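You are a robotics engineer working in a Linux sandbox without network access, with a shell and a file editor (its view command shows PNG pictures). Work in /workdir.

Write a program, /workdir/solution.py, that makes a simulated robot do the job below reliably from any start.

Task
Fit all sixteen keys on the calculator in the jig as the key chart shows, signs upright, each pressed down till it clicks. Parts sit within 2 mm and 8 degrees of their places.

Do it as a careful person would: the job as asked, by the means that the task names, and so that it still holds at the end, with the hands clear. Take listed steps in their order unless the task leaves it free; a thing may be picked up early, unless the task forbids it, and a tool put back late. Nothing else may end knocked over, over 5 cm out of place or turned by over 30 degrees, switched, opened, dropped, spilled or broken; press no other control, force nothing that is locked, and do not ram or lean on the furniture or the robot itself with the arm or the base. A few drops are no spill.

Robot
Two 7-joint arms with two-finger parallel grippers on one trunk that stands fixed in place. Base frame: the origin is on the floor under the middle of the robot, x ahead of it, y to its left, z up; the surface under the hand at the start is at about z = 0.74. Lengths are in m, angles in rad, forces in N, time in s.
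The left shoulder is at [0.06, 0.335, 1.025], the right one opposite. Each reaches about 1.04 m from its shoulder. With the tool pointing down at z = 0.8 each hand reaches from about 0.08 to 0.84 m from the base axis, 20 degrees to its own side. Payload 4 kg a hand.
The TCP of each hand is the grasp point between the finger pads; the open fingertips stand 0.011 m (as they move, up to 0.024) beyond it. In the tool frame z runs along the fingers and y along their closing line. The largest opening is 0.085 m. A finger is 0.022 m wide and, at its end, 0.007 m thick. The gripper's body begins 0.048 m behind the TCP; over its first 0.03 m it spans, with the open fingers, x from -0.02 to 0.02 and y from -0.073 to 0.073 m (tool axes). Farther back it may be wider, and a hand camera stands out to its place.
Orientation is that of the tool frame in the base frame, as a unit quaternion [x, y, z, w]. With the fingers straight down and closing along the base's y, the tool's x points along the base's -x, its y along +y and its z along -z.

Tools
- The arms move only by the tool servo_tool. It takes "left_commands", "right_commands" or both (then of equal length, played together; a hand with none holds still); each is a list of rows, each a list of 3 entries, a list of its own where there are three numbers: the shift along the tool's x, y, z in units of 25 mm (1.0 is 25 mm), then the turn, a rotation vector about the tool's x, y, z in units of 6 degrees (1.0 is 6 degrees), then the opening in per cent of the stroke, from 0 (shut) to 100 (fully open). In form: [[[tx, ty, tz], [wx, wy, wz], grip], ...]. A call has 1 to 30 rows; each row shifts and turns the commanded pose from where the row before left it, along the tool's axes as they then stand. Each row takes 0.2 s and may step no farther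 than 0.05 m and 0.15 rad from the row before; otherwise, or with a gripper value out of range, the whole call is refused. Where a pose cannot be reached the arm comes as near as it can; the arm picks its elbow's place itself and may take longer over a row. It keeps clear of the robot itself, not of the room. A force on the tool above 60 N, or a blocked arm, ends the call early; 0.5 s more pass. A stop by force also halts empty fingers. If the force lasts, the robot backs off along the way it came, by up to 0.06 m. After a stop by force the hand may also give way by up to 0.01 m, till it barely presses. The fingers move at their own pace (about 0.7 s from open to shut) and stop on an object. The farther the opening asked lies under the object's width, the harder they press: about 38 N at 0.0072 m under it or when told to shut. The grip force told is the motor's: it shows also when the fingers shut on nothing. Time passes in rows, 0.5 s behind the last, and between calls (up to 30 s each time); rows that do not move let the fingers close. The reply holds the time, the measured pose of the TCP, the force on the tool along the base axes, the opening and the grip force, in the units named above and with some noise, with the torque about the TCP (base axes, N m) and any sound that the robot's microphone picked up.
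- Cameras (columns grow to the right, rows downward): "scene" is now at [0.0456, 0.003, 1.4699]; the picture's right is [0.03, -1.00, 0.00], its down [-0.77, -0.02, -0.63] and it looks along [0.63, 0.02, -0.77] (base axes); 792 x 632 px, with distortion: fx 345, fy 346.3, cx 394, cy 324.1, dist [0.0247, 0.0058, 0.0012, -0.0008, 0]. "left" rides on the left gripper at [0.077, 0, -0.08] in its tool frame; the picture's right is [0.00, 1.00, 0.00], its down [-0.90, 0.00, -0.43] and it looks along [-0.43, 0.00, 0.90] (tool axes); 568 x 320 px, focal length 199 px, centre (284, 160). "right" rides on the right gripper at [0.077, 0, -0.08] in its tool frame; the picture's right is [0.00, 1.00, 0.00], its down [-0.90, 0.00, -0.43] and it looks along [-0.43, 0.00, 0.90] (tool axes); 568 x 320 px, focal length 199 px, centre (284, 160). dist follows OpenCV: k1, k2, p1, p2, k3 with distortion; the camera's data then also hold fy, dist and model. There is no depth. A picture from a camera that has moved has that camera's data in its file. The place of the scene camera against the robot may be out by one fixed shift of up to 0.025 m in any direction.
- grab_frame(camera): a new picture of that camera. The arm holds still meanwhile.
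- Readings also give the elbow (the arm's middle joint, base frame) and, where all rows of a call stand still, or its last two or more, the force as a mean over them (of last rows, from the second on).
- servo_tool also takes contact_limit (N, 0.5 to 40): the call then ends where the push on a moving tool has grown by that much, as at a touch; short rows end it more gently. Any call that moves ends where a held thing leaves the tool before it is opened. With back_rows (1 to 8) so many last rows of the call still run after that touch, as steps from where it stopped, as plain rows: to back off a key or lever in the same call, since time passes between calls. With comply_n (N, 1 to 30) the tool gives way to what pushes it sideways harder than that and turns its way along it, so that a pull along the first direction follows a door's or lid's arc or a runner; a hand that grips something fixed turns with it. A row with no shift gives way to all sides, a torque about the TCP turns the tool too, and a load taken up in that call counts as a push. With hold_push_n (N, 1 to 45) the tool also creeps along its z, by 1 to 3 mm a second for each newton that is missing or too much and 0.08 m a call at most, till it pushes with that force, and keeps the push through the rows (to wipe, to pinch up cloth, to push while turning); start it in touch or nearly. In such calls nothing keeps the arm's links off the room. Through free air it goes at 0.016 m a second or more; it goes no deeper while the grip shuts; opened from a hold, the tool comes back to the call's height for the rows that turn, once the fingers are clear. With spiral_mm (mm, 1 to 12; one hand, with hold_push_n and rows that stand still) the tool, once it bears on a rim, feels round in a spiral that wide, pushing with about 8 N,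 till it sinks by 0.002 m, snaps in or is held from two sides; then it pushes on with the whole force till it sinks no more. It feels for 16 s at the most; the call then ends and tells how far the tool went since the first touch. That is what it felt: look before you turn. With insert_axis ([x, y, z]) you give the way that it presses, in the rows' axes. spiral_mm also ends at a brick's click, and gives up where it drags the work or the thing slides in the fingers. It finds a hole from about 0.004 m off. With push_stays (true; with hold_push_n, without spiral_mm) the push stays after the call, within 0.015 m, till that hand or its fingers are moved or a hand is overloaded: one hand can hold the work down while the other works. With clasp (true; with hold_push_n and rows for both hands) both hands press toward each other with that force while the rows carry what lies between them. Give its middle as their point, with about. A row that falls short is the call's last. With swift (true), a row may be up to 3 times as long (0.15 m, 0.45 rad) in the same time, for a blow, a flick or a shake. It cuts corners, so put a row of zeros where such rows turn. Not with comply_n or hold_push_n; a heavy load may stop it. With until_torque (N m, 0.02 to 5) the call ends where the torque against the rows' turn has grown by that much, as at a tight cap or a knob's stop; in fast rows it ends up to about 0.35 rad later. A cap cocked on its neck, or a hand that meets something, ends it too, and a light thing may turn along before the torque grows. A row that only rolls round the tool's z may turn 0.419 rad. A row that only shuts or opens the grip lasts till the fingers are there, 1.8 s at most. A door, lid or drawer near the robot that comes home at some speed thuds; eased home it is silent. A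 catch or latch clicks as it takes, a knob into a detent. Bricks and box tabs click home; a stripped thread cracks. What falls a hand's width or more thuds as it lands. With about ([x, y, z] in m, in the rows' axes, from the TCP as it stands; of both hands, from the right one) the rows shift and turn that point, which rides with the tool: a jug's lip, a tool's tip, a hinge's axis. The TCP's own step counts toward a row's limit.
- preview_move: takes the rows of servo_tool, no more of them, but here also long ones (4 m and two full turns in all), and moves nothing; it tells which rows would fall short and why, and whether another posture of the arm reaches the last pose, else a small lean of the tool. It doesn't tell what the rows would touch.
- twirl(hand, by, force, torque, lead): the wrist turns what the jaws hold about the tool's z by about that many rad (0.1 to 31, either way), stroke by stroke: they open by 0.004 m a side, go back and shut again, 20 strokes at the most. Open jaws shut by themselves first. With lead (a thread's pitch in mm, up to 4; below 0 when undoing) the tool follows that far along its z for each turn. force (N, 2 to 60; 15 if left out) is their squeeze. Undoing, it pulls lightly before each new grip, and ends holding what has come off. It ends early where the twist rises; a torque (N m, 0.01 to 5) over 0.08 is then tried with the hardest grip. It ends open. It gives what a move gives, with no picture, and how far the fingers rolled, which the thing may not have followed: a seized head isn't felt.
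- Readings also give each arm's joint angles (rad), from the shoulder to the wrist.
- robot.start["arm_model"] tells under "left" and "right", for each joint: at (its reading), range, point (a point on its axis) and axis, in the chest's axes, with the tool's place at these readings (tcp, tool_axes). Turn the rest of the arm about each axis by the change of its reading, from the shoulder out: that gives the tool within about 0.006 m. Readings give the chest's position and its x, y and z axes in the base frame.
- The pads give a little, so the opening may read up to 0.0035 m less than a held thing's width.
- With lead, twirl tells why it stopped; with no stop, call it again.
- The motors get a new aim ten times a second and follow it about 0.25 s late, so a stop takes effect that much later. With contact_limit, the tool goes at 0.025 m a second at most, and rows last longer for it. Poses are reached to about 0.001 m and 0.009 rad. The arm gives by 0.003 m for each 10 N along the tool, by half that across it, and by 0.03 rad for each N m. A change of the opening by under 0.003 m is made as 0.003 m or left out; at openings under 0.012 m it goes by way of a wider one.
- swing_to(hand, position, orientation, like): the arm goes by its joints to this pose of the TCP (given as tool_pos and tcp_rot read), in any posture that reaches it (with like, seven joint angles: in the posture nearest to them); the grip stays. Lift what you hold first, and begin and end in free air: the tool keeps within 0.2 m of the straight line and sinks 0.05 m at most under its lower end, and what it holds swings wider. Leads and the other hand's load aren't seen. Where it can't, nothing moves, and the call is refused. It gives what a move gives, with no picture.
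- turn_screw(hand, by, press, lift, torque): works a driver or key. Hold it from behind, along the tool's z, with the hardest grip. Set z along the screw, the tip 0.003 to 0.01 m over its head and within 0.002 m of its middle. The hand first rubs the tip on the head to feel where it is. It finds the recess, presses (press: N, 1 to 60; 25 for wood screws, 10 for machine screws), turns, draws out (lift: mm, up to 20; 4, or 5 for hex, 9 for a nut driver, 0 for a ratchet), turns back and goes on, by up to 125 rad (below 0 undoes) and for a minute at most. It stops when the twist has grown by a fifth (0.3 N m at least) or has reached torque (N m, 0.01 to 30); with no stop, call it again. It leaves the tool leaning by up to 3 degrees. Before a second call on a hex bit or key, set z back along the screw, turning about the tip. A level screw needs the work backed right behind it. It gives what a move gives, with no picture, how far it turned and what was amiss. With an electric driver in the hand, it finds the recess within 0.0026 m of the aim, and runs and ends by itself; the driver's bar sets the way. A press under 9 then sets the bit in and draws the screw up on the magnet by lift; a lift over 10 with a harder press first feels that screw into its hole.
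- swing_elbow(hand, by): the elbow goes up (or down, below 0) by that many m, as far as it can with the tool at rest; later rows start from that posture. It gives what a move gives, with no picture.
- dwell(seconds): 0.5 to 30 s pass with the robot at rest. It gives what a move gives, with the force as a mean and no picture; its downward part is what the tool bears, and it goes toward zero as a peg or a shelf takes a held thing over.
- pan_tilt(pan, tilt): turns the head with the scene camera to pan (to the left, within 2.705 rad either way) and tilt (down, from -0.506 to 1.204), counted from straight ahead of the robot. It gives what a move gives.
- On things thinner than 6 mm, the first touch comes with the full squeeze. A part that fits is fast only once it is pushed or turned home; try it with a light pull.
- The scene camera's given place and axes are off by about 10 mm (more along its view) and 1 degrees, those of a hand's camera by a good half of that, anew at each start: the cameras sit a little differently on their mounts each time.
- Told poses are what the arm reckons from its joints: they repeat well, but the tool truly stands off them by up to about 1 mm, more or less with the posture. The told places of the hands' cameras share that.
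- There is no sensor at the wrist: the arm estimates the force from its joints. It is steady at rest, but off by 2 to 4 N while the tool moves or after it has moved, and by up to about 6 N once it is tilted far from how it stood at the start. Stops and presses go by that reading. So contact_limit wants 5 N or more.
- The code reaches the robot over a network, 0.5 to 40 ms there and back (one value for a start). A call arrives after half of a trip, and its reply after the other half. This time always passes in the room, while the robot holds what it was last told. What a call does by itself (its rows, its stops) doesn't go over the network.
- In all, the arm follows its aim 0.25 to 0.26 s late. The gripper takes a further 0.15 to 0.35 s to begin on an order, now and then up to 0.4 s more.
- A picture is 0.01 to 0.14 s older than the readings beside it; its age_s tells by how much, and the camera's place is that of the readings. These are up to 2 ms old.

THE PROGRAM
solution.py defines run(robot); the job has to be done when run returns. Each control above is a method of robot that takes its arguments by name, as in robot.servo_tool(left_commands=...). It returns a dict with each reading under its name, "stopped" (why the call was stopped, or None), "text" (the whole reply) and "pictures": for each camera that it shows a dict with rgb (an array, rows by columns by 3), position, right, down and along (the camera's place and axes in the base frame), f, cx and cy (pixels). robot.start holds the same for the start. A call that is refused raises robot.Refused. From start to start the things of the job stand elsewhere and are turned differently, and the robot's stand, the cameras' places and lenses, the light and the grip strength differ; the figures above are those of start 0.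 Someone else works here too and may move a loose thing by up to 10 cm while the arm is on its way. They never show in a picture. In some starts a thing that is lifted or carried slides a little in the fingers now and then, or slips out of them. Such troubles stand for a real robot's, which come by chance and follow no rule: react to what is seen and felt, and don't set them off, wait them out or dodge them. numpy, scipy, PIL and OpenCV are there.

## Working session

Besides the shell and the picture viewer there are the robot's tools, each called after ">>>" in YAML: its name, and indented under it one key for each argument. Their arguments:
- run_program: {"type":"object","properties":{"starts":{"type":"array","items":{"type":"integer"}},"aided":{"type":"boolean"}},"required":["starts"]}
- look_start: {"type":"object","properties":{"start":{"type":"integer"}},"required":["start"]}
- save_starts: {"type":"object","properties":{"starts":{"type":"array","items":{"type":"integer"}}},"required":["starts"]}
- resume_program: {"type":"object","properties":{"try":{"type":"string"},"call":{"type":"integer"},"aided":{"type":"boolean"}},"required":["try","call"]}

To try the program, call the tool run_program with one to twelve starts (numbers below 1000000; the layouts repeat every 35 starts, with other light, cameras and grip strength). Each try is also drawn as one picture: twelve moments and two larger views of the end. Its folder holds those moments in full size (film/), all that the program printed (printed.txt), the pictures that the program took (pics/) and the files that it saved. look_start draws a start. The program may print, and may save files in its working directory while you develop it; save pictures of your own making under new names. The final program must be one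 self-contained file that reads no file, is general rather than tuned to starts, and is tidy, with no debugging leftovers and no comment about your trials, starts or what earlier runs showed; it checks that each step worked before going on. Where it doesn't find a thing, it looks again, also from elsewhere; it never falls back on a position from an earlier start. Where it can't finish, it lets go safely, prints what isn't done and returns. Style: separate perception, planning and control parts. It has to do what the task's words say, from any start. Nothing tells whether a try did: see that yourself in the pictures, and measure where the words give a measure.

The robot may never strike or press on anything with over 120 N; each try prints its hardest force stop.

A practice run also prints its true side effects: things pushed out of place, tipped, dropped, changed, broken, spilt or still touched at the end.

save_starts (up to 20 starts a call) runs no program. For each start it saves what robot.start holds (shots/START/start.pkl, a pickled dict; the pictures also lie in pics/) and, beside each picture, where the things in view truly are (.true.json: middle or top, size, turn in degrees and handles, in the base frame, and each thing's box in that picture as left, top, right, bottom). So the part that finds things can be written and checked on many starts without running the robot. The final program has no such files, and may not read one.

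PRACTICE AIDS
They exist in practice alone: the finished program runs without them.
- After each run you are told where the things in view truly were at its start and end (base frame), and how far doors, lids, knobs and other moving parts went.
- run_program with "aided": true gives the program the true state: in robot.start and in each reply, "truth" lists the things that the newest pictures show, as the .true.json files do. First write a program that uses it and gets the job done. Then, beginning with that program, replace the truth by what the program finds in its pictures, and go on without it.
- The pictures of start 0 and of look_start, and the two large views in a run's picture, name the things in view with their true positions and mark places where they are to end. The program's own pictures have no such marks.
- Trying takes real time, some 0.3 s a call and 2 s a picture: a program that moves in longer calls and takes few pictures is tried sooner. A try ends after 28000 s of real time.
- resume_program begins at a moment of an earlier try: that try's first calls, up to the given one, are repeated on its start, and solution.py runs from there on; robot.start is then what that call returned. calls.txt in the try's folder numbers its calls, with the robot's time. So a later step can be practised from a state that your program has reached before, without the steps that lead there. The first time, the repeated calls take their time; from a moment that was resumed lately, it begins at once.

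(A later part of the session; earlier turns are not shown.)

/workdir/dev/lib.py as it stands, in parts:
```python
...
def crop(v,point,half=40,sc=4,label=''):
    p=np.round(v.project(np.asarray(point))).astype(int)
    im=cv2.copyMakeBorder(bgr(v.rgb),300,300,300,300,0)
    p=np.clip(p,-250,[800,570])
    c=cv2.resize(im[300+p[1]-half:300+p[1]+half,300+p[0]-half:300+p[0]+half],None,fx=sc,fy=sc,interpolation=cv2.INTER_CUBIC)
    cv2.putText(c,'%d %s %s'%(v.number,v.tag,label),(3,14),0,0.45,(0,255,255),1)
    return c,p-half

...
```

View /workdir/runs/024_start700028/film.png

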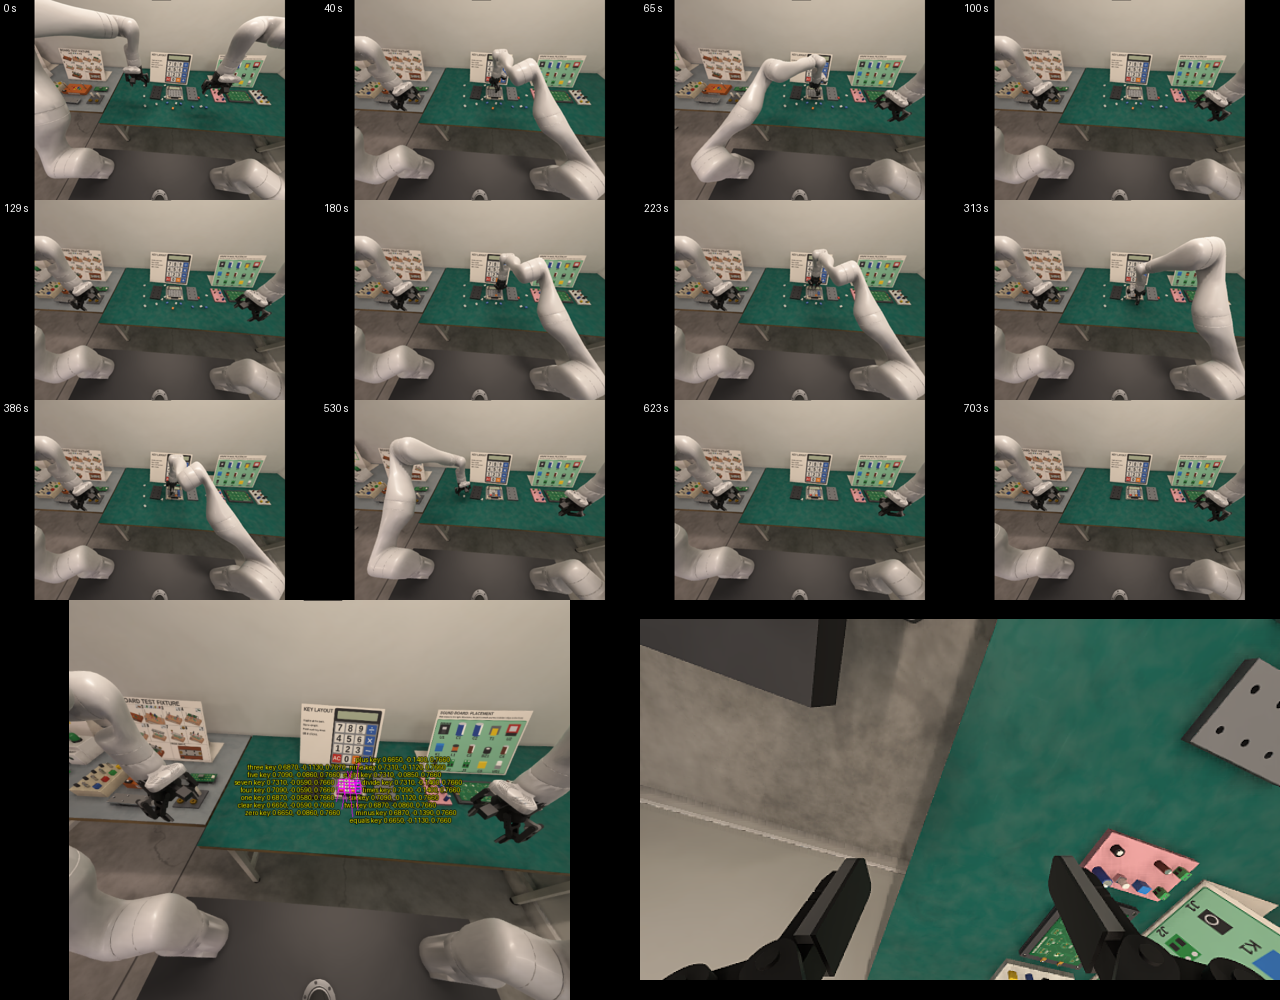

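>>> run_program:
  starts: [910019,980002,140006,210010,280029,105033,175016,245023]

```text
start 910019: the program ran to its end; ended at 924 s after 777 calls; force stops 0; side effects: none; picture: runs/025_start910019/film.png
truly, at the start (base frame, m): seven key middle [0.613, -0.007, 0.75], turned -122.0 degrees; eight key middle [0.736, -0.043, 0.75], turned 57.0 degrees; nine key middle [0.414, -0.047, 0.75], turned 54.0 degrees; divide key middle [0.803, -0.249, 0.75], turned -100.0 degrees; four key middle [0.524, 0.164, 0.75], turned -13.0 degrees; five key middle [0.589, -0.405, 0.75], turned -15.0 degrees; six key middle [0.463, -0.196, 0.75], turned 77.0 degrees; times key middle [0.563, 0.014, 0.75], turned 8.0 degrees; one key middle [0.481, -0.101, 0.75], turned 143.0 degrees; two key middle [0.585, -0.195, 0.75], turned 162.0 degrees; three key middle [0.498, 0.115, 0.75], turned 83.0 degrees; minus key middle [0.721, -0.406, 0.75], turned 155.0 degrees; clear key middle [0.399, -0.144, 0.75], turned 71.0 degrees; zero key middle [0.728, -0.167, 0.75], turned -119.0 degrees; equals key middle [0.687, 0.172, 0.75], turned 79.0 degrees; plus key middle [0.696, -0.341, 0.748], turned -2.0 degrees
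truly, at the end (base frame, m): seven key middle [0.631, -0.059, 0.766], turned -89.0 degrees; eight key middle [0.631, -0.086, 0.766], turned -90.0 degrees; nine key middle [0.632, -0.113, 0.766], turned -90.0 degrees; divide key middle [0.632, -0.14, 0.766], turned 90.0 degrees; four key middle [0.609, -0.059, 0.766], turned -90.0 degrees; five key middle [0.609, -0.086, 0.766], turned -89.0 degrees; six key middle [0.61, -0.113, 0.766], turned -90.0 degrees; times key middle [0.61, -0.14, 0.766], turned 90.0 degrees; one key middle [0.587, -0.059, 0.766], turned -90.0 degrees; two key middle [0.587, -0.086, 0.766], turned -90.0 degrees; three key middle [0.588, -0.113, 0.766], turned -90.0 degrees; minus key middle [0.588, -0.14, 0.766], turned -90.0 degrees; clear key middle [0.565, -0.059, 0.766], turned -89.0 degrees; zero key middle [0.565, -0.086, 0.766], turned 90.0 degrees; equals key middle [0.566, -0.113, 0.766], turned -90.0 degrees; plus key middle [0.566, -0.14, 0.766], turned -90.0 degrees
setback: no readable key at [ 0.7  -0.34  0.75]
all sixteen keys are fitted

start 980002: the program ran to its end; ended at 1102 s after 836 calls; force stops 0; side effects: none; picture: runs/025_start980002/film.png
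truly, at the start (base frame, m): seven key middle [0.501, 0.096, 0.75], turned -108.0 degrees; eight key middle [0.614, 0.113, 0.75], turned 18.0 degrees; nine key middle [0.455, 0.064, 0.75], turned -137.0 degrees; divide key middle [0.66, -0.243, 0.751], turned 101.0 degrees; four key middle [0.726, 0.282, 0.75], turned -113.0 degrees; five key middle [0.454, -0.182, 0.75], turned -69.0 degrees; six key middle [0.469, -0.01, 0.75], turned 22.0 degrees; times key middle [0.571, -0.107, 0.75], turned -162.0 degrees; one key middle [0.469, -0.245, 0.75], turned 53.0 degrees; two key middle [0.517, 0.029, 0.75], turned -33.0 degrees; three key middle [0.463, -0.078, 0.75], turned 32.0 degrees; minus key middle [0.639, -0.309, 0.75], turned 44.0 degrees; clear key middle [0.753, -0.303, 0.75], turned -133.0 degrees; zero key middle [0.396, 0.04, 0.75], turned 19.0 degrees; equals key middle [0.473, 0.168, 0.75], turned 124.0 degrees; plus key middle [0.753, 0.001, 0.75], turned -97.0 degrees
truly, at the end (base frame, m): seven key middle [0.631, 0.041, 0.766], turned -90.0 degrees; eight key middle [0.631, 0.014, 0.766], turned -90.0 degrees; nine key middle [0.631, -0.013, 0.766], turned -90.0 degrees; divide key middle [0.631, -0.04, 0.766], turned -90.0 degrees; four key middle [0.609, 0.041, 0.766], turned -91.0 degrees; five key middle [0.609, 0.014, 0.766], turned -90.0 degrees; six key middle [0.609, -0.013, 0.766], turned -90.0 degrees; times key middle [0.609, -0.04, 0.766], turned 90.0 degrees; one key middle [0.587, 0.041, 0.766], turned -91.0 degrees; two key middle [0.587, 0.014, 0.766], turned -90.0 degrees; three key middle [0.587, -0.013, 0.766], turned -90.0 degrees; minus key middle [0.587, -0.04, 0.766], turned -90.0 degrees; clear key middle [0.565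, 0.041, 0.766], turned -90.0 degrees; zero key middle [0.565, 0.014, 0.766], turned -90.0 degrees; equals key middle [0.565, -0.013, 0.766], turned 90.0 degrees; plus key middle [0.565, -0.04, 0.766], turned 90.0 degrees
setback: a key could not be lowered at [ 0.43 -0.03  0.76]
all sixteen keys are fitted

start 140006: the program ran to its end; ended at 687 s after 587 calls; force stops 0; side effects: none; picture: runs/025_start140006/film.png
truly, at the start (base frame, m): seven key middle [0.701, 0.172, 0.75], turned -1.0 degrees; eight key middle [0.591, 0.163, 0.75], turned 74.0 degrees; nine key middle [0.352, 0.041, 0.75], turned -6.0 degrees; divide key middle [0.46, -0.379, 0.75], turned 34.0 degrees; four key middle [0.459, 0.214, 0.75], turned -7.0 degrees; five key middle [0.44, -0.148, 0.75], turned 23.0 degrees; six key middle [0.632, -0.396, 0.75], turned 91.0 degrees; times key middle [0.693, -0.133, 0.75], turned 84.0 degrees; one key middle [0.364, -0.161, 0.75], turned 80.0 degrees; two key middle [0.695, -0.044, 0.75], turned -162.0 degrees; three key middle [0.509, -0.011, 0.75], turned 11.0 degrees; minus key middle [0.43, -0.041, 0.75], turned 34.0 degrees; clear key middle [0.557, -0.4, 0.75], turned 47.0 degrees; zero key middle [0.425, -0.207, 0.75], turned 9.0 degrees; equals key middle [0.433, 0.062, 0.75], turned 121.0 degrees; plus key middle [0.584, -0.194, 0.75], turned 82.0 degrees
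truly, at the end (base frame, m): seven key middle [0.581, -0.059, 0.766], turned -90.0 degrees; eight key middle [0.581, -0.086, 0.766], turned -90.0 degrees; nine key middle [0.581, -0.113, 0.766], turned -90.0 degrees; divide key middle [0.581, -0.14, 0.766], turned -91.0 degrees; four key middle [0.559, -0.059, 0.766], turned -90.0 degrees; five key middle [0.559, -0.086, 0.766], turned -90.0 degrees; six key middle [0.559, -0.113, 0.766], turned -90.0 degrees; times key middle [0.559, -0.14, 0.766], turned -90.0 degrees; one key middle [0.537, -0.059, 0.766], turned -90.0 degrees; two key middle [0.537, -0.086, 0.766], turned -90.0 degrees; three key middle [0.537, -0.113, 0.766], turned -90.0 degrees; minus key middle [0.537, -0.14, 0.766], turned -90.0 degrees; clear key middle [0.515, -0.059, 0.766], turned -90.0 degrees; zero key middle [0.515, -0.086, 0.766], turned -90.0 degrees; equals key middle [0.515, -0.113, 0.766], turned -90.0 degrees; plus key middle [0.515, -0.14, 0.766], turned -90.0 degrees
all sixteen keys are fitted

start 210010: the program ran to its end; ended at 776 s after 647 calls; force stops 0; side effects: none; picture: runs/025_start210010/film.png
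truly, at the start (base frame, m): seven key middle [0.619, 0.154, 0.75], turned 40.0 degrees; eight key middle [0.697, 0.347, 0.75], turned 101.0 degrees; nine key middle [0.683, 0.4, 0.75], turned 161.0 degrees; divide key middle [0.486, -0.051, 0.75], turned 177.0 degrees; four key middle [0.615, 0.261, 0.748], turned 104.0 degrees; five key middle [0.535, -0.132, 0.75], turned -135.0 degrees; six key middle [0.681, -0.042, 0.75], turned -77.0 degrees; times key middle [0.714, -0.25, 0.75], turned -49.0 degrees; one key middle [0.597, -0.077, 0.75], turned 121.0 degrees; two key middle [0.522, 0.127, 0.75], turned -73.0 degrees; three key middle [0.831, 0.064, 0.75], turned 167.0 degrees; minus key middle [0.606, 0.091, 0.75], turned -178.0 degrees; clear key middle [0.836, 0.155, 0.75], turned 116.0 degrees; zero key middle [0.545, 0.214, 0.75], turned 108.0 degrees; equals key middle [0.576, 0.129, 0.75], turned -92.0 degrees; plus key middle [0.571, 0.033, 0.75], turned 159.0 degrees
truly, at the end (base frame, m): seven key middle [0.731, 0.09, 0.766], turned -90.0 degrees; eight key middle [0.731, 0.063, 0.766], turned -90.0 degrees; nine key middle [0.731, 0.037, 0.766], turned -91.0 degrees; divide key middle [0.731, 0.01, 0.766], turned -86.0 degrees; four key middle [0.709, 0.09, 0.766], turned -90.0 degrees; five key middle [0.709, 0.063, 0.766], turned -90.0 degrees; six key middle [0.709, 0.037, 0.766], turned -94.0 degrees; times key middle [0.709, 0.009, 0.766], turned 90.0 degrees; one key middle [0.687, 0.09, 0.766], turned -89.0 degrees; two key middle [0.687, 0.063, 0.766], turned -90.0 degrees; three key middle [0.687, 0.036, 0.766], turned -90.0 degrees; minus key middle [0.687, 0.009, 0.766], turned 90.0 degrees; clear key middle [0.665, 0.09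, 0.766], turned -90.0 degrees; zero key middle [0.665, 0.063, 0.766], turned -90.0 degrees; equals key middle [0.665, 0.036, 0.766], turned 90.0 degrees; plus key middle [0.665, 0.009, 0.766], turned -89.0 degrees
all sixteen keys are fitted

start 280029: the program ran to its end; ended at 742 s after 642 calls; force stops 0; side effects: none; picture: runs/025_start280029/film.png
truly, at the start (base frame, m): seven key middle [0.877, 0.28, 0.75], turned -104.0 degrees; eight key middle [0.519, 0.1, 0.75], turned 107.0 degrees; nine key middle [0.5, 0.151, 0.75], turned 114.0 degrees; divide key middle [0.619, -0.061, 0.75], turned 76.0 degrees; four key middle [0.687, 0.334, 0.75], turned 159.0 degrees; five key middle [0.791, -0.132, 0.748], turned -103.0 degrees; six key middle [0.444, -0.074, 0.75], turned -41.0 degrees; times key middle [0.513, -0.001, 0.75], turned 111.0 degrees; one key middle [0.777, -0.002, 0.75], turned -148.0 degrees; two key middle [0.557, -0.009, 0.75], turned -114.0 degrees; three key middle [0.564, 0.341, 0.75], turned -72.0 degrees; minus key middle [0.693, -0.056, 0.75], turned -139.0 degrees; clear key middle [0.458, -0.168, 0.75], turned 116.0 degrees; zero key middle [0.52, 0.229, 0.75], turned 19.0 degrees; equals key middle [0.5, 0.06, 0.75], turned -3.0 degrees; plus key middle [0.488, -0.082, 0.75], turned 75.0 degrees
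truly, at the end (base frame, m): seven key middle [0.681, 0.09, 0.766], turned -90.0 degrees; eight key middle [0.681, 0.063, 0.766], turned -89.0 degrees; nine key middle [0.681, 0.036, 0.766], turned -90.0 degrees; divide key middle [0.681, 0.01, 0.766], turned -90.0 degrees; four key middle [0.659, 0.09, 0.766], turned -89.0 degrees; five key middle [0.66, 0.064, 0.766], turned -90.0 degrees; six key middle [0.659, 0.036, 0.766], turned -90.0 degrees; times key middle [0.659, 0.009, 0.766], turned -90.0 degrees; one key middle [0.637, 0.091, 0.766], turned -89.0 degrees; two key middle [0.637, 0.063, 0.766], turned -89.0 degrees; three key middle [0.637, 0.036, 0.766], turned -90.0 degrees; minus key middle [0.637, 0.01, 0.766], turned 91.0 degrees; clear key middle [0.615, 0.09, 0.766], turned -90.0 degrees; zero key middle [0.615, 0.063, 0.766], turned -90.0 degrees; equals key middle [0.615, 0.036, 0.766], turned 90.0 degrees; plus key middle [0.615, 0.01, 0.766], turned -90.0 degrees
all sixteen keys are fitted

start 105033: the program ran to its end; ended at 745 s after 663 calls; force stops 0; side effects: none; picture: runs/025_start105033/film.png
truly, at the start (base frame, m): seven key middle [0.507, -0.065, 0.75], turned 174.0 degrees; eight key middle [0.566, 0.193, 0.75], turned 97.0 degrees; nine key middle [0.541, -0.111, 0.75], turned 5.0 degrees; divide key middle [0.607, -0.372, 0.75], turned 159.0 degrees; four key middle [0.75, 0.18, 0.75], turned -111.0 degrees; five key middle [0.487, -0.23, 0.75], turned 144.0 degrees; six key middle [0.664, -0.2, 0.75], turned 170.0 degrees; times key middle [0.426, -0.155, 0.75], turned -104.0 degrees; one key middle [0.791, -0.166, 0.75], turned 43.0 degrees; two key middle [0.552, -0.017, 0.75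], turned -121.0 degrees; three key middle [0.537, 0.108, 0.75], turned -101.0 degrees; minus key middle [0.656, -0.398, 0.75], turned 33.0 degrees; clear key middle [0.794, -0.011, 0.75], turned -40.0 degrees; zero key middle [0.466, 0.031, 0.75], turned -2.0 degrees; equals key middle [0.666, 0.174, 0.75], turned 130.0 degrees; plus key middle [0.499, -0.154, 0.75], turned 148.0 degrees
truly, at the end (base frame, m): seven key middle [0.681, -0.06, 0.766], turned -90.0 degrees; eight key middle [0.681, -0.087, 0.766], turned -90.0 degrees; nine key middle [0.682, -0.114, 0.766], turned -89.0 degrees; divide key middle [0.681, -0.141, 0.766], turned -90.0 degrees; four key middle [0.66, -0.06, 0.766], turned -90.0 degrees; five key middle [0.659, -0.087, 0.766], turned -90.0 degrees; six key middle [0.659, -0.114, 0.766], turned -90.0 degrees; times key middle [0.659, -0.141, 0.766], turned 90.0 degrees; one key middle [0.638, -0.06, 0.766], turned -90.0 degrees; two key middle [0.637, -0.087, 0.766], turned -90.0 degrees; three key middle [0.638, -0.114, 0.766], turned -91.0 degrees; minus key middle [0.637, -0.141, 0.766], turned -90.0 degrees; clear key middle [0.615, -0.06, 0.766], turned -91.0 degrees; zero key middle [0.615, -0.087, 0.766], turned -90.0 degrees; equals key middle [0.616, -0.114, 0.766], turned -90.0 degrees; plus key middle [0.615, -0.141, 0.766], turned -90.0 degrees
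setback: no readable key at [ 0.54 -0.11  0.75]
all sixteen keys are fitted

start 175016: the program ran to its end; ended at 1319 s after 1072 calls; force stops 0; side effects: none; picture: runs/025_start175016/film.png
truly, at the start (base frame, m): seven key middle [0.54, 0.138, 0.75], turned -130.0 degrees; eight key middle [0.892, 0.138, 0.75], turned -172.0 degrees; nine key middle [0.802, 0.211, 0.75], turned -3.0 degrees; divide key middle [0.516, -0.24, 0.75], turned -133.0 degrees; four key middle [0.813, 0.123, 0.75], turned 146.0 degrees; five key middle [0.763, -0.156, 0.75], turned -104.0 degrees; six key middle [0.52, -0.019, 0.75], turned -9.0 degrees; times key middle [0.646, -0.334, 0.75], turned 24.0 degrees; one key middle [0.596, -0.289, 0.75], turned 119.0 degrees; two key middle [0.736, 0.223, 0.75], turned 138.0 degrees; three key middle [0.749, 0.046, 0.75], turned -8.0 degrees; minus key middle [0.7, -0.338, 0.75], turned 114.0 degrees; clear key middle [0.476, -0.32, 0.75], turned -138.0 degrees; zero key middle [0.521, -0.139, 0.75], turned -23.0 degrees; equals key middle [0.55, 0.052, 0.75], turned -175.0 degrees; plus key middle [0.65, 0.044, 0.75], turned 110.0 degrees
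truly, at the end (base frame, m): seven key middle [0.681, -0.009, 0.766], turned -90.0 degrees; eight key middle [0.681, -0.036, 0.766], turned -90.0 degrees; nine key middle [0.681, -0.063, 0.766], turned -90.0 degrees; divide key middle [0.681, -0.09, 0.766], turned 90.0 degrees; four key middle [0.659, -0.009, 0.766], turned -90.0 degrees; five key middle [0.659, -0.036, 0.766], turned -90.0 degrees; six key middle [0.659, -0.063, 0.766], turned -87.0 degrees; times key middle [0.659, -0.09, 0.766], turned -90.0 degrees; one key middle [0.637, -0.009, 0.766], turned -90.0 degrees; two key middle [0.637, -0.036, 0.766], turned -90.0 degrees; three key middle [0.637, -0.063, 0.766], turned -90.0 degrees; minus key middle [0.637, -0.09, 0.766], turned 90.0 degrees; clear key middle [0.615, -0.009, 0.766], turned -91.0 degrees; zero key middle [0.615, -0.036, 0.766], turned 90.0 degrees; equals key middle [0.615, -0.063, 0.766], turned 90.0 degrees; plus key middle [0.615, -0.09, 0.766], turned -90.0 degrees
setback: no readable key at [0.55 0.05 0.75]
setback: a key has slid in the fingers
setback: the left arm was stopped: stopped in row 8 (left hand): the held thing left the tool; the commanded pose is now the measured one
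setback: a key has slid in the fingers
setback: a key has slid in the fingers
all sixteen keys are fitted

start 245023: the program ran to its end; ended at 1122 s after 1009 calls; force stops 0; side effects: none; picture: runs/025_start245023/film.png
truly, at the start (base frame, m): seven key middle [0.643, -0.043, 0.75], turned 117.0 degrees; eight key middle [0.537, 0.155, 0.75], turned -39.0 degrees; nine key middle [0.684, 0.349, 0.75], turned -111.0 degrees; divide key middle [0.486, 0.024, 0.75], turned -76.0 degrees; four key middle [0.583, 0.393, 0.75], turned -92.0 degrees; five key middle [0.513, -0.241, 0.75], turned 53.0 degrees; six key middle [0.483, 0.082, 0.75], turned 115.0 degrees; times key middle [0.451, -0.095, 0.75], turned 112.0 degrees; one key middle [0.462, 0.142, 0.75], turned -40.0 degrees; two key middle [0.546, -0.044, 0.75], turned 119.0 degrees; three key middle [0.689, 0.152, 0.75], turned -105.0 degrees; minus key middle [0.57, -0.227, 0.75], turned 4.0 degrees; clear key middle [0.79, -0.157, 0.75], turned 144.0 degrees; zero key middle [0.73, 0.119, 0.75], turned 126.0 degrees; equals key middle [0.505, 0.354, 0.75], turned -97.0 degrees; plus key middle [0.476, -0.14, 0.75], turned 99.0 degrees
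truly, at the end (base frame, m): seven key middle [0.631, 0.091, 0.766], turned -90.0 degrees; eight key middle [0.631, 0.063, 0.766], turned -91.0 degrees; nine key middle [0.631, 0.037, 0.766], turned -90.0 degrees; divide key middle [0.631, 0.01, 0.766], turned 90.0 degrees; four key middle [0.609, 0.09, 0.766], turned -90.0 degrees; five key middle [0.609, 0.064, 0.766], turned -90.0 degrees; six key middle [0.609, 0.037, 0.766], turned -89.0 degrees; times key middle [0.609, 0.009, 0.766], turned -90.0 degrees; one key middle [0.587, 0.09, 0.766], turned -90.0 degrees; two key middle [0.587, 0.064, 0.766], turned -90.0 degrees; three key middle [0.587, 0.036, 0.766], turned -90.0 degrees; minus key middle [0.587, 0.009, 0.766], turned -90.0 degrees; clear key middle [0.565, 0.09, 0.766], turned -90.0 degrees; zero key middle [0.565, 0.064, 0.766], turned 90.0 degrees; equals key middle [0.565, 0.036, 0.766], turned -91.0 degrees; plus key middle [0.565, 0.01, 0.766], turned 90.0 degrees
setback: the right arm was stopped: stopped in row 4 (right hand): the held thing left the tool; the commanded pose is now the measured one
setback: the left arm was stopped: stopped in row 3 (left hand): the held thing left the tool; the commanded pose is now the measured one
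setback: a key has slid in the fingers
setback: no readable key at [0.5  0.35 0.75]
setback: a key has slid in the fingers
setback: a key has slid in the fingers
all sixteen keys are fitted
```

```bash
cd /workdir; grep -n "could not be lowered" -B25 -A12 solution.py | head -120; ls runs/025_start980002 | head; ls runs/025_start980002/pics | tail -8
```

```text
2056-            raise Setback(f"the grip at {key.middle.round(2)} missed")
2057-        arm.go(arm.aim.raised(6 * MM), arm.aim.raised(HOVER), step=0.01)
2058-        self.check_grip()
2059-        view = arm.look()
2060-        self.held = measure_hold(view, self.held)
2061-
2062-    def check_grip(self):
2063-        if not self.gripping:
2064-            raise Setback("a key slipped out of the fingers")
2065-
2066-    def bring(self, pose):
2067-        """Carry the key to a pose in free air."""
2068-        self.crew.travel(self.arm, self.tool_for(pose), self.held)
2069-        self.check_grip()
2070-
2071-    def let_go(self, rise):
2072-        self.arm.grip(self.plan.opening)
2073-        self.held = None
2074-        self.arm.step(rise * UP, 0.01)
2075-
2076-    def put_down(self, goal):
2077-        arm = self.arm
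2078-        self.bring(goal.raised(0.03))
2079-        if not arm.step(-0.027 * UP, 7 * MM, contact_limit=10):
2080-            self.scene.unexplained.append(goal.pos)
2081:            raise Setback(f"a key could not be lowered at {goal.pos.round(2)}")
2082-        arm.trim(self.tool_for(goal.raised(3 * MM)), self.held.pos, 0.6 * MM)
2083-        self.check_grip()
2084-        arm.step(-3.8 * MM * UP, 2 * MM)
2085-        self.key.pose, self.key.views = arm.pose @ self.held, []
2086-        self.scene.loose.append(self.key)
2087-        self.let_go(HOVER)
2088-
2089-    def insert(self):
2090-        """Set the stem into its socket, as far as the fingers allow; the calculator's frame as seen from there."""
2091-        arm, cell = self.arm, self.key.cell
2092-        self.bring((self.scene.frame @ seat(cell)).raised(STEM_LENGTH + 0.02))
2093-        arm.go(self.tool_for((self.scene.frame @ seat(cell)).raised(STEM_LENGTH + 5 * MM)), step=0.01)
calls.txt
film
film.png
pics
printed.txt
solution.py
862_right.json
862_right.png
879_right.json
879_right.png
882_right.json
882_right.png
885_right.json
885_right.png
```

View /workdir/runs/025_start980002/film.png

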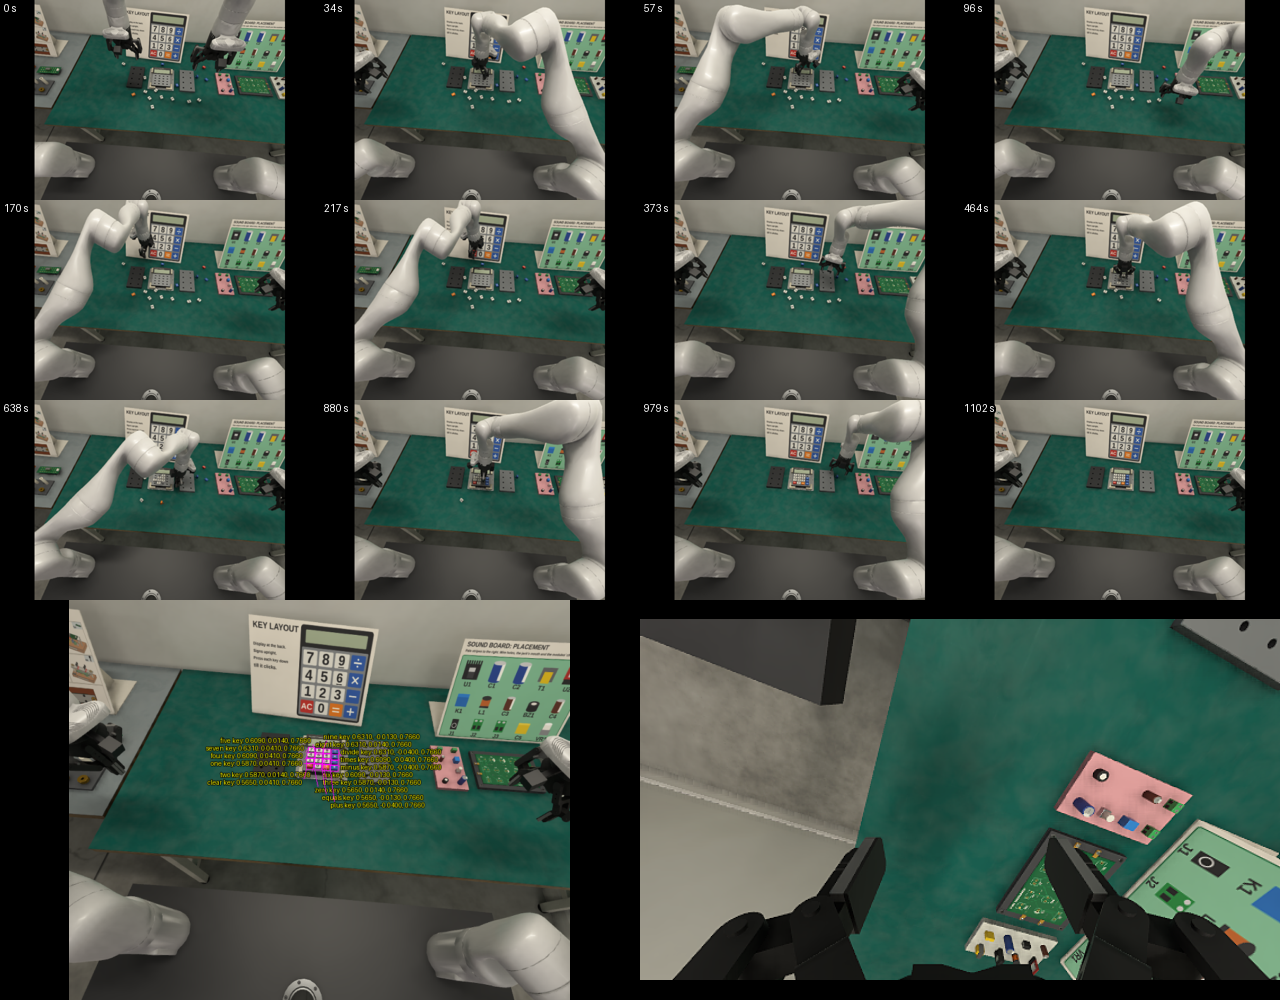

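```bash
cd /workdir && grep -n -i "contact\|stopp" runs/025_start980002/calls.txt | cut -c1-260 | head -40; head -c 600 runs/025_start980002/calls.txt; echo; cat runs/025_start980002/printed.txt | head; cat dev/mont.py | head -30
```

```text
1 2.6 s servo_tool
2 5.1 s servo_tool
3 8.2 s servo_tool
4 8.2 s grab_frame
5 8.3 s preview_move
6 8.4 s preview_move
7 11.3 s servo_tool
8 11.3 s preview_move
9 14.4 s servo_tool
10 16.8 s servo_tool
11 17.5 s servo_tool
12 18.2 s servo_tool
13 18.3 s preview_move
14 19.9 s servo_tool
15 19.9 s grab_frame
16 20.0 s preview_move
17 22.2 s servo_tool
18 22.2 s grab_frame
19 22.2 s preview_move
20 24.0 s servo_tool
21 24.0 s grab_frame
22 24.0 s preview_move
23 26.3 s servo_tool
24 26.3 s grab_frame
25 26.4 s preview_move
26 28.7 s servo_tool
27 28.7 s grab_frame
28 28.7 s preview_move
29 31.1 s
setback: a key could not be lowered at [ 0.43 -0.03  0.76]
all sixteen keys are fitted
import sys,cv2,numpy as np
# usage: mont.py out cols scale [crop=l,t,r,b] files...
out,cols,sc=sys.argv[1],int(sys.argv[2]),float(sys.argv[3]); fs=sys.argv[4:]
crop=None
if fs[0].startswith('crop='): crop=list(map(int,fs[0][5:].split(','))); fs=fs[1:]
ims=[]
for f in fs:
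    im=cv2.imread(f)
    if crop: im=im[crop[1]:crop[3],crop[0]:crop[2]]
    im=cv2.resize(im,None,fx=sc,fy=sc,interpolation=cv2.INTER_CUBIC if sc>1 else cv2.INTER_AREA)
    cv2.putText(im,f.split('/')[-1][:-4],(3,14),0,0.45,(0,255,255),1)
    ims.append(im)
h=max(i.shape[0] for i in ims); w=max(i.shape[1] for i in ims)
ims=[cv2.copyMakeBorder(i,0,h-i.shape[0],0,w-i.shape[1],0) for i in ims]
while len(ims)%cols: ims.append(ims[0]*0)
cv2.imwrite(out,np.vstack([np.hstack(ims[r:r+cols]) for r in range(0,len(ims),cols)]))
```

```bash
cd /workdir && cat > dev/endviews.py <<'EOF'
import glob, json, os
import numpy as np
from PIL import Image, ImageDraw
dirs = sorted(glob.glob('runs/024_*')) + sorted(glob.glob('runs/025_*'))
tiles = []
for d in dirs:
    pics = sorted(glob.glob(d + '/pics/*.png'), key=lambda p: int(os.path.basename(p).split('_')[0]))
    p = [q for q in pics if 'scene' not in q][-1]
    im = Image.open(p).convert('RGB')
    im = im.crop((164, 60, 404, 260)).resize((360, 300), Image.LANCZOS)
    ImageDraw.Draw(im).text((4, 4), os.path.basename(d) + ' ' + os.path.basename(p), fill=(255, 255, 0))
    tiles.append(im)
W = Image.new('RGB', (360 * 4, 300 * 4))
for i, t in enumerate(tiles):
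    W.paste(t, (360 * (i % 4), 300 * (i // 4)))
W.save('dev/endviews.png')
EOF
python3 dev/endviews.py
```

```text
(no output)
```

View /workdir/dev/endviews.png

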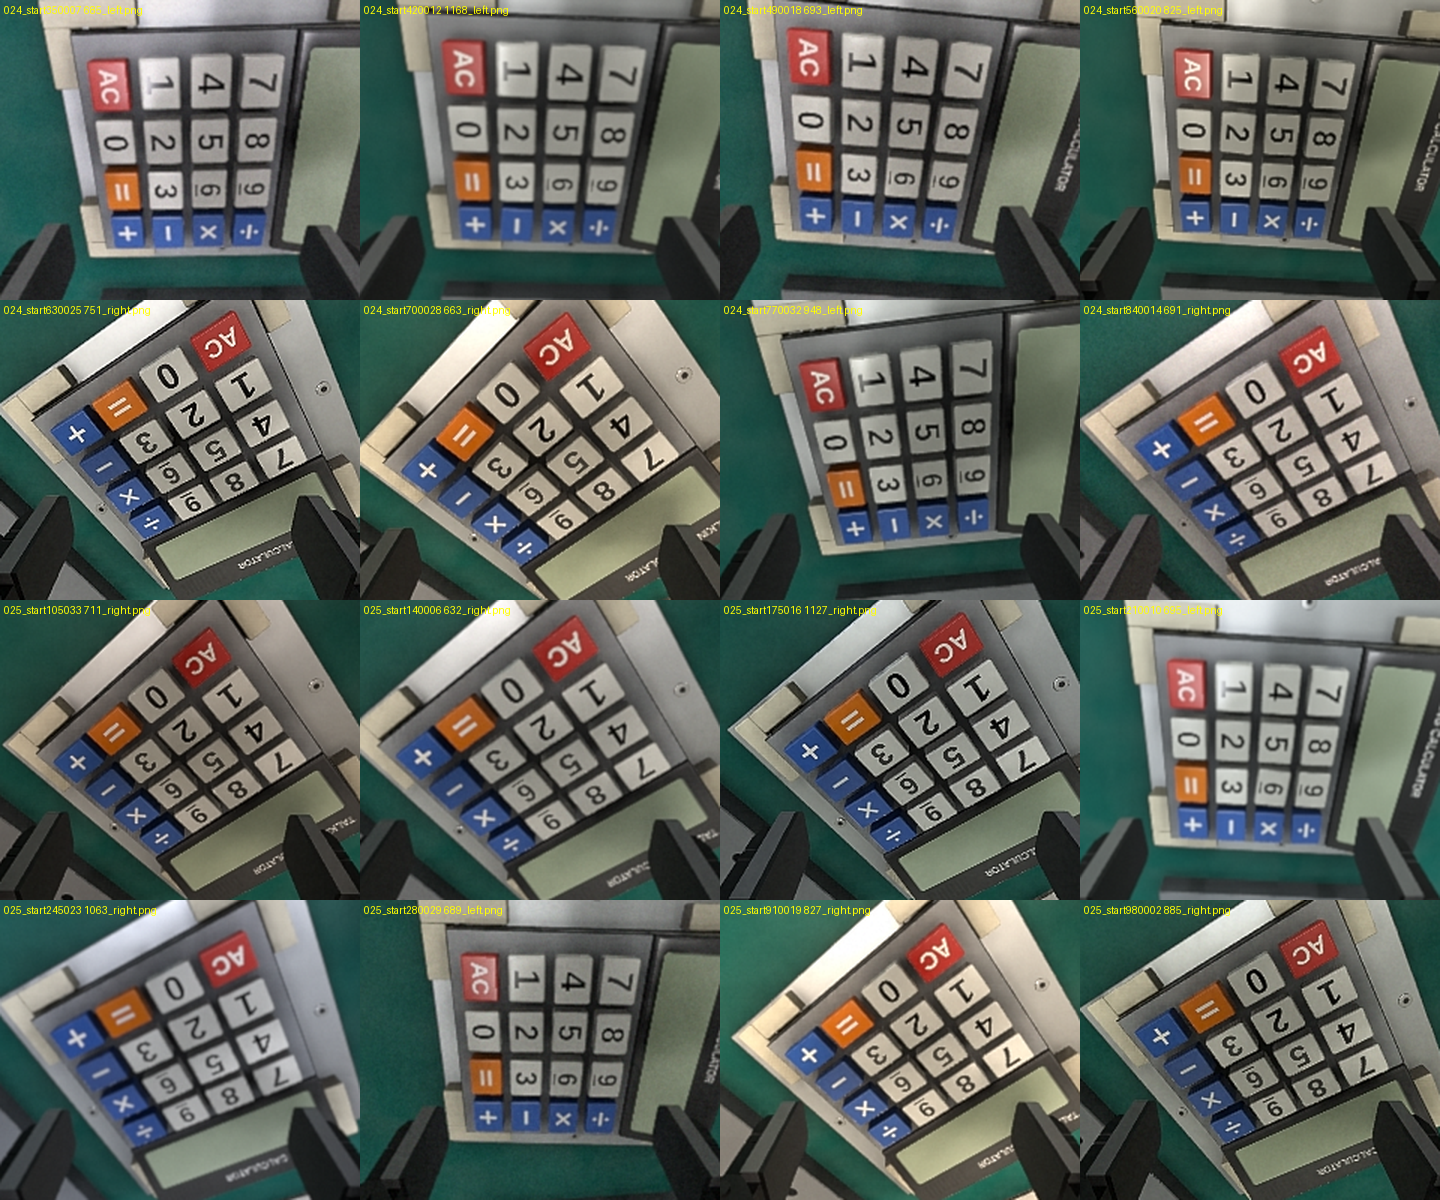

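```bash
cd /workdir && sed -n 2089,2319p solution.py
```

```text
    def insert(self):
        """Set the stem into its socket, as far as the fingers allow; the calculator's frame as seen from there."""
        arm, cell = self.arm, self.key.cell
        self.bring((self.scene.frame @ seat(cell)).raised(STEM_LENGTH + 0.02))
        arm.go(self.tool_for((self.scene.frame @ seat(cell)).raised(STEM_LENGTH + 5 * MM)), step=0.01)
        self.check_grip()
        view = arm.look()
        frame = sight_calculator(view, self.scene)
        slide, match = self.scene.signs.locate(view, view.tool @ self.held, cell)
        if match > 0.6 and np.linalg.norm(slide) > 1.3 * MM:
            raise Setback("a key has slid in the fingers")
        arm.heard.clear()
        for probe in PROBES:
            above = self.tool_for((frame @ Pose(pos=probe) @ seat(cell)).raised(STEM_LENGTH + 2 * MM))
            arm.follow(glide(arm.aim, above))
            arm.trim(above, self.held(STEM_TIP))
            if self.sinks(frame(socket(cell))):
                return frame
            arm.step(UP * (above.pos[2] - arm.aim.pos[2]))
            self.check_grip()
        raise Setback("a key does not enter its socket")

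    def sinks(self, mouth):
        """Push the key down; whether its stem goes into the socket rather than standing on the rim."""
        def depth():
            return mouth[2] - self.arm.pose(self.held(STEM_TIP))[2]
        self.arm.step((-depth() + 4.5 * MM) * -UP, 1.7 * MM)
        first = depth()
        if first > ENTERED:
            return True
        self.arm.step(-3 * MM * UP, 1.5 * MM)
        return depth() > ENTERED or depth() > first + 1.3 * MM

    def fit(self):
        arm, cell = self.arm, self.key.cell
        home = self.insert() @ seat(cell)
        arm.step(UP * min(0.0, home.pos[2] - arm.pose(FINGERTIPS)[:, 2].min()))
        self.let_go(SEATING_DEPTH + 7 * MM)
        proud = press(arm, home)
        if abs(proud) < HOME:
            self.scene.fitted[cell] = self.scene.frame @ seat(cell)
        elif 0 < proud < STEM_LENGTH - ENTERED:
            press_home(self.crew, cell)
        else:
            raise Setback("a key has not stayed in its socket")

    def set_aside(self):
        """Set the held key on the open bench, with the side up that the hand can give it most easily."""
        self.arm.step(0.02 * UP)
        self.plan.hold = self.held.inverse()
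        spots = free_spots(self.scene, self.key)
        tops = [*tops_about(self.plan.pinch.line), self.plan.goal.rot[2]]
        for top in sorted(tops, key=lambda top: top @ self.plan.hold.rot[:, 2]):
            goal = resting_place(self.scene, self.key, self.plan, top, spots)
            if goal is not None:
                self.put_down(goal)
                return
        raise Setback("there is no room to set a key down")

    def give_up(self):
        """After a setback: set down a key that is still held, at worst right below the hand, and come clear."""
        arm = self.arm
        if self.held is not None and self.gripping:
            try:
                self.set_aside()
                return
            except Setback:
                if self.gripping:
                    arm.step(UP * (self.scene.bench - arm.aim.pos[2]), 4 * MM, contact_limit=6)
        arm.grip(max(self.plan.opening, arm.gap + 4 * MM))
        arm.step(HOVER * UP)


def press(arm, home):
    """Press a key that stands in its socket with the shut fingers; how far above its pose home it is then felt.

    A key that leans in its socket wedges, so the fingers rock it where it does not click.
    """
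    arm.grip(0.0)
    tips = arm.pose(FINGERTIPS)
    weights = np.exp((tips[:, 2].min() - tips[:, 2]) / MM)
    point = weights @ FINGERTIPS / weights.sum()

    def aside():
        return (home.pos - arm.pose(point)) * (1, 1, 0)
    if np.linalg.norm(aside()) > MM:
        arm.step(aside())
    for beyond, radius in np.array(PRESSES) * MM:
        arm.step(UP * (home.pos[2] - beyond - arm.aim(FINGERTIPS)[:, 2].min()) + aside() * (radius > 0), 3 * MM)
        if radius:
            circle = [arm.aim.shifted(turn(UP, angle)[:, 0] * radius) for angle in np.arange(11) * np.pi / 5]
            arm.follow(circle + [arm.aim])
        proud = arm.pose(FINGERTIPS)[:, 2].min() - home.pos[2]
        if (proud < HOME and arm.heard) or not -HOME < proud < STEM_LENGTH - MM:
            break
    arm.step(UP * (beyond + 0.025))
    return proud


def press_home(crew, cell):
    """Press home the key that stands in this socket, with the nearer hand or else the other."""
    home = crew.scene.frame @ seat(cell)
    for hand in sorted(HANDS, key=lambda hand: np.linalg.norm(home.pos - SHOULDERS[hand])):
        arm = crew.use(hand)
        arm.opening = 0.0
        arm.heard.clear()
        crew.travel(arm, pointing(hand, home.pos + 0.02 * UP, 1.0))
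        if abs(press(arm, home)) < HOME:
            crew.scene.fitted[cell] = home
            return
    raise Setback("a key does not go home")


# =============================================================================
# Control: the job
# =============================================================================

MOST_SURVEYS, MOST_FRUITLESS = 30, 7


def twice_at_most(step, crew):
    """Do a step, and do it over after a setback."""
    try:
        return step(crew)
    except Setback as setback:
        print(f"setback: {setback}")
        return step(crew)


class Job:
    """Surveys the bench and fits the keys it finds; after each setback it surveys again."""

    def __init__(self, crew):
        self.crew = crew
        self.last_seen = None  # where a missing key is sought first
        self.troubles = []  # (place, plan or None) of each setback

    @property
    def scene(self):
        return self.crew.scene

    def troubles_at(self, key):
        return [plan for place, plan in self.troubles if np.linalg.norm((place - key.middle)[:2]) < 0.015]

    def next_key(self):
        """Keys on the calculator come first, troublesome and tipped ones last."""
        def rank(key):
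            on_calculator = key.middle[2] > self.scene.bench + DECK_HEIGHT
            return (len(self.troubles_at(key)) - on_calculator, not key.upright,
                    self.crew.handiest(key.middle) != self.crew.busy.hand, key.middle[0])
        return min(self.scene.loose, key=rank)

    def plan(self, key):
        failed = [plan for plan in self.troubles_at(key) if plan is not None]

        def dislike(plan):
            return sum(8.0 for other in failed if other.hand == plan.hand and other.hold.angle_to(plan.hold) < 0.3)
        request = self.scene, key, self.crew.busy.hand, dislike
        return (plan_seating(*request) if key.upright else None) or plan_relay(*request)

    def fit(self, key):
        """Bring one key to its socket, by way of the open bench if it has to be turned or handed on."""
        for _ in range(5):
            place, plan, carry = key.middle, None, None
            try:
                study(self.crew, key)
                if key.cell is not None and stands_in_its_socket(self.scene, key):
                    self.scene.loose.remove(key)
                    press_home(self.crew, key.cell)
                    return
                plan = self.plan(key)
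                if plan is None:
                    raise Setback(f"no grip for the key at {place.round(2)}")
                carry = Carry(self.crew, key, plan)
                carry.pick()
                if plan.seats:
                    carry.fit()
                    return
                carry.put_down(plan.goal)
            except Setback:
                self.troubles.append((place, plan))
                self.last_seen = self.crew.busy.pose.pos
                if carry:
                    carry.give_up()
                raise
        raise Setback("a key does not come upright")

    def work(self):
        views = twice_at_most(prepare, self.crew)
        twice_at_most(read_chart, self.crew)
        self.last_seen = self.scene.frame.pos
        fruitless = 0
        for number in range(MOST_SURVEYS):
            before = len(self.scene.fitted)
            try:
                survey(self.crew, views, number)
                if self.scene.missing > 0:
                    comb(self.crew, self.last_seen)
                while self.scene.loose:
                    self.fit(self.next_key())
                if len(self.scene.fitted) == len(CELLS):
                    self.check()
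            except Setback as setback:
                print(f"setback: {setback}")
            views, fruitless = [], 0 if len(self.scene.fitted) > before else fruitless + 1
            if len(self.scene.fitted) == len(CELLS) or fruitless == MOST_FRUITLESS:
                return

    def check(self):
        """Look at the calculator from several sides, and strike off each key that is not seen in its place."""
        scene, views = self.scene, []
        middle = scene.frame((0, 0, DECK_HEIGHT))
        arm = self.crew.use(self.crew.handiest(middle))
        for roll in (1.0, 3.1, 5.2):
            views += self.crew.look_from(arm, [viewpoint(arm.hand, middle, bearing(arm.hand, middle) + roll, 0.16)])
        for cell in CELLS:
            if not seen_seated(scene, views, cell):
                if not seen_seated(scene, self.crew.look_at(scene.frame(seat(cell).pos), views), cell):
                    del scene.fitted[cell]


def run(robot):
    crew = Crew(robot)
    try:
        Job(crew).work()
    except Setback as setback:
        print(f"stopped: {setback}")
    crew.withdraw()
    fitted = crew.scene.fitted if crew.scene else {}
    undone = [(row + 1, column + 1) for row, column in CELLS if (row, column) not in fitted]
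    print(f"not done: the keys in (row, column) {undone}" if undone else "all sixteen keys are fitted")
```

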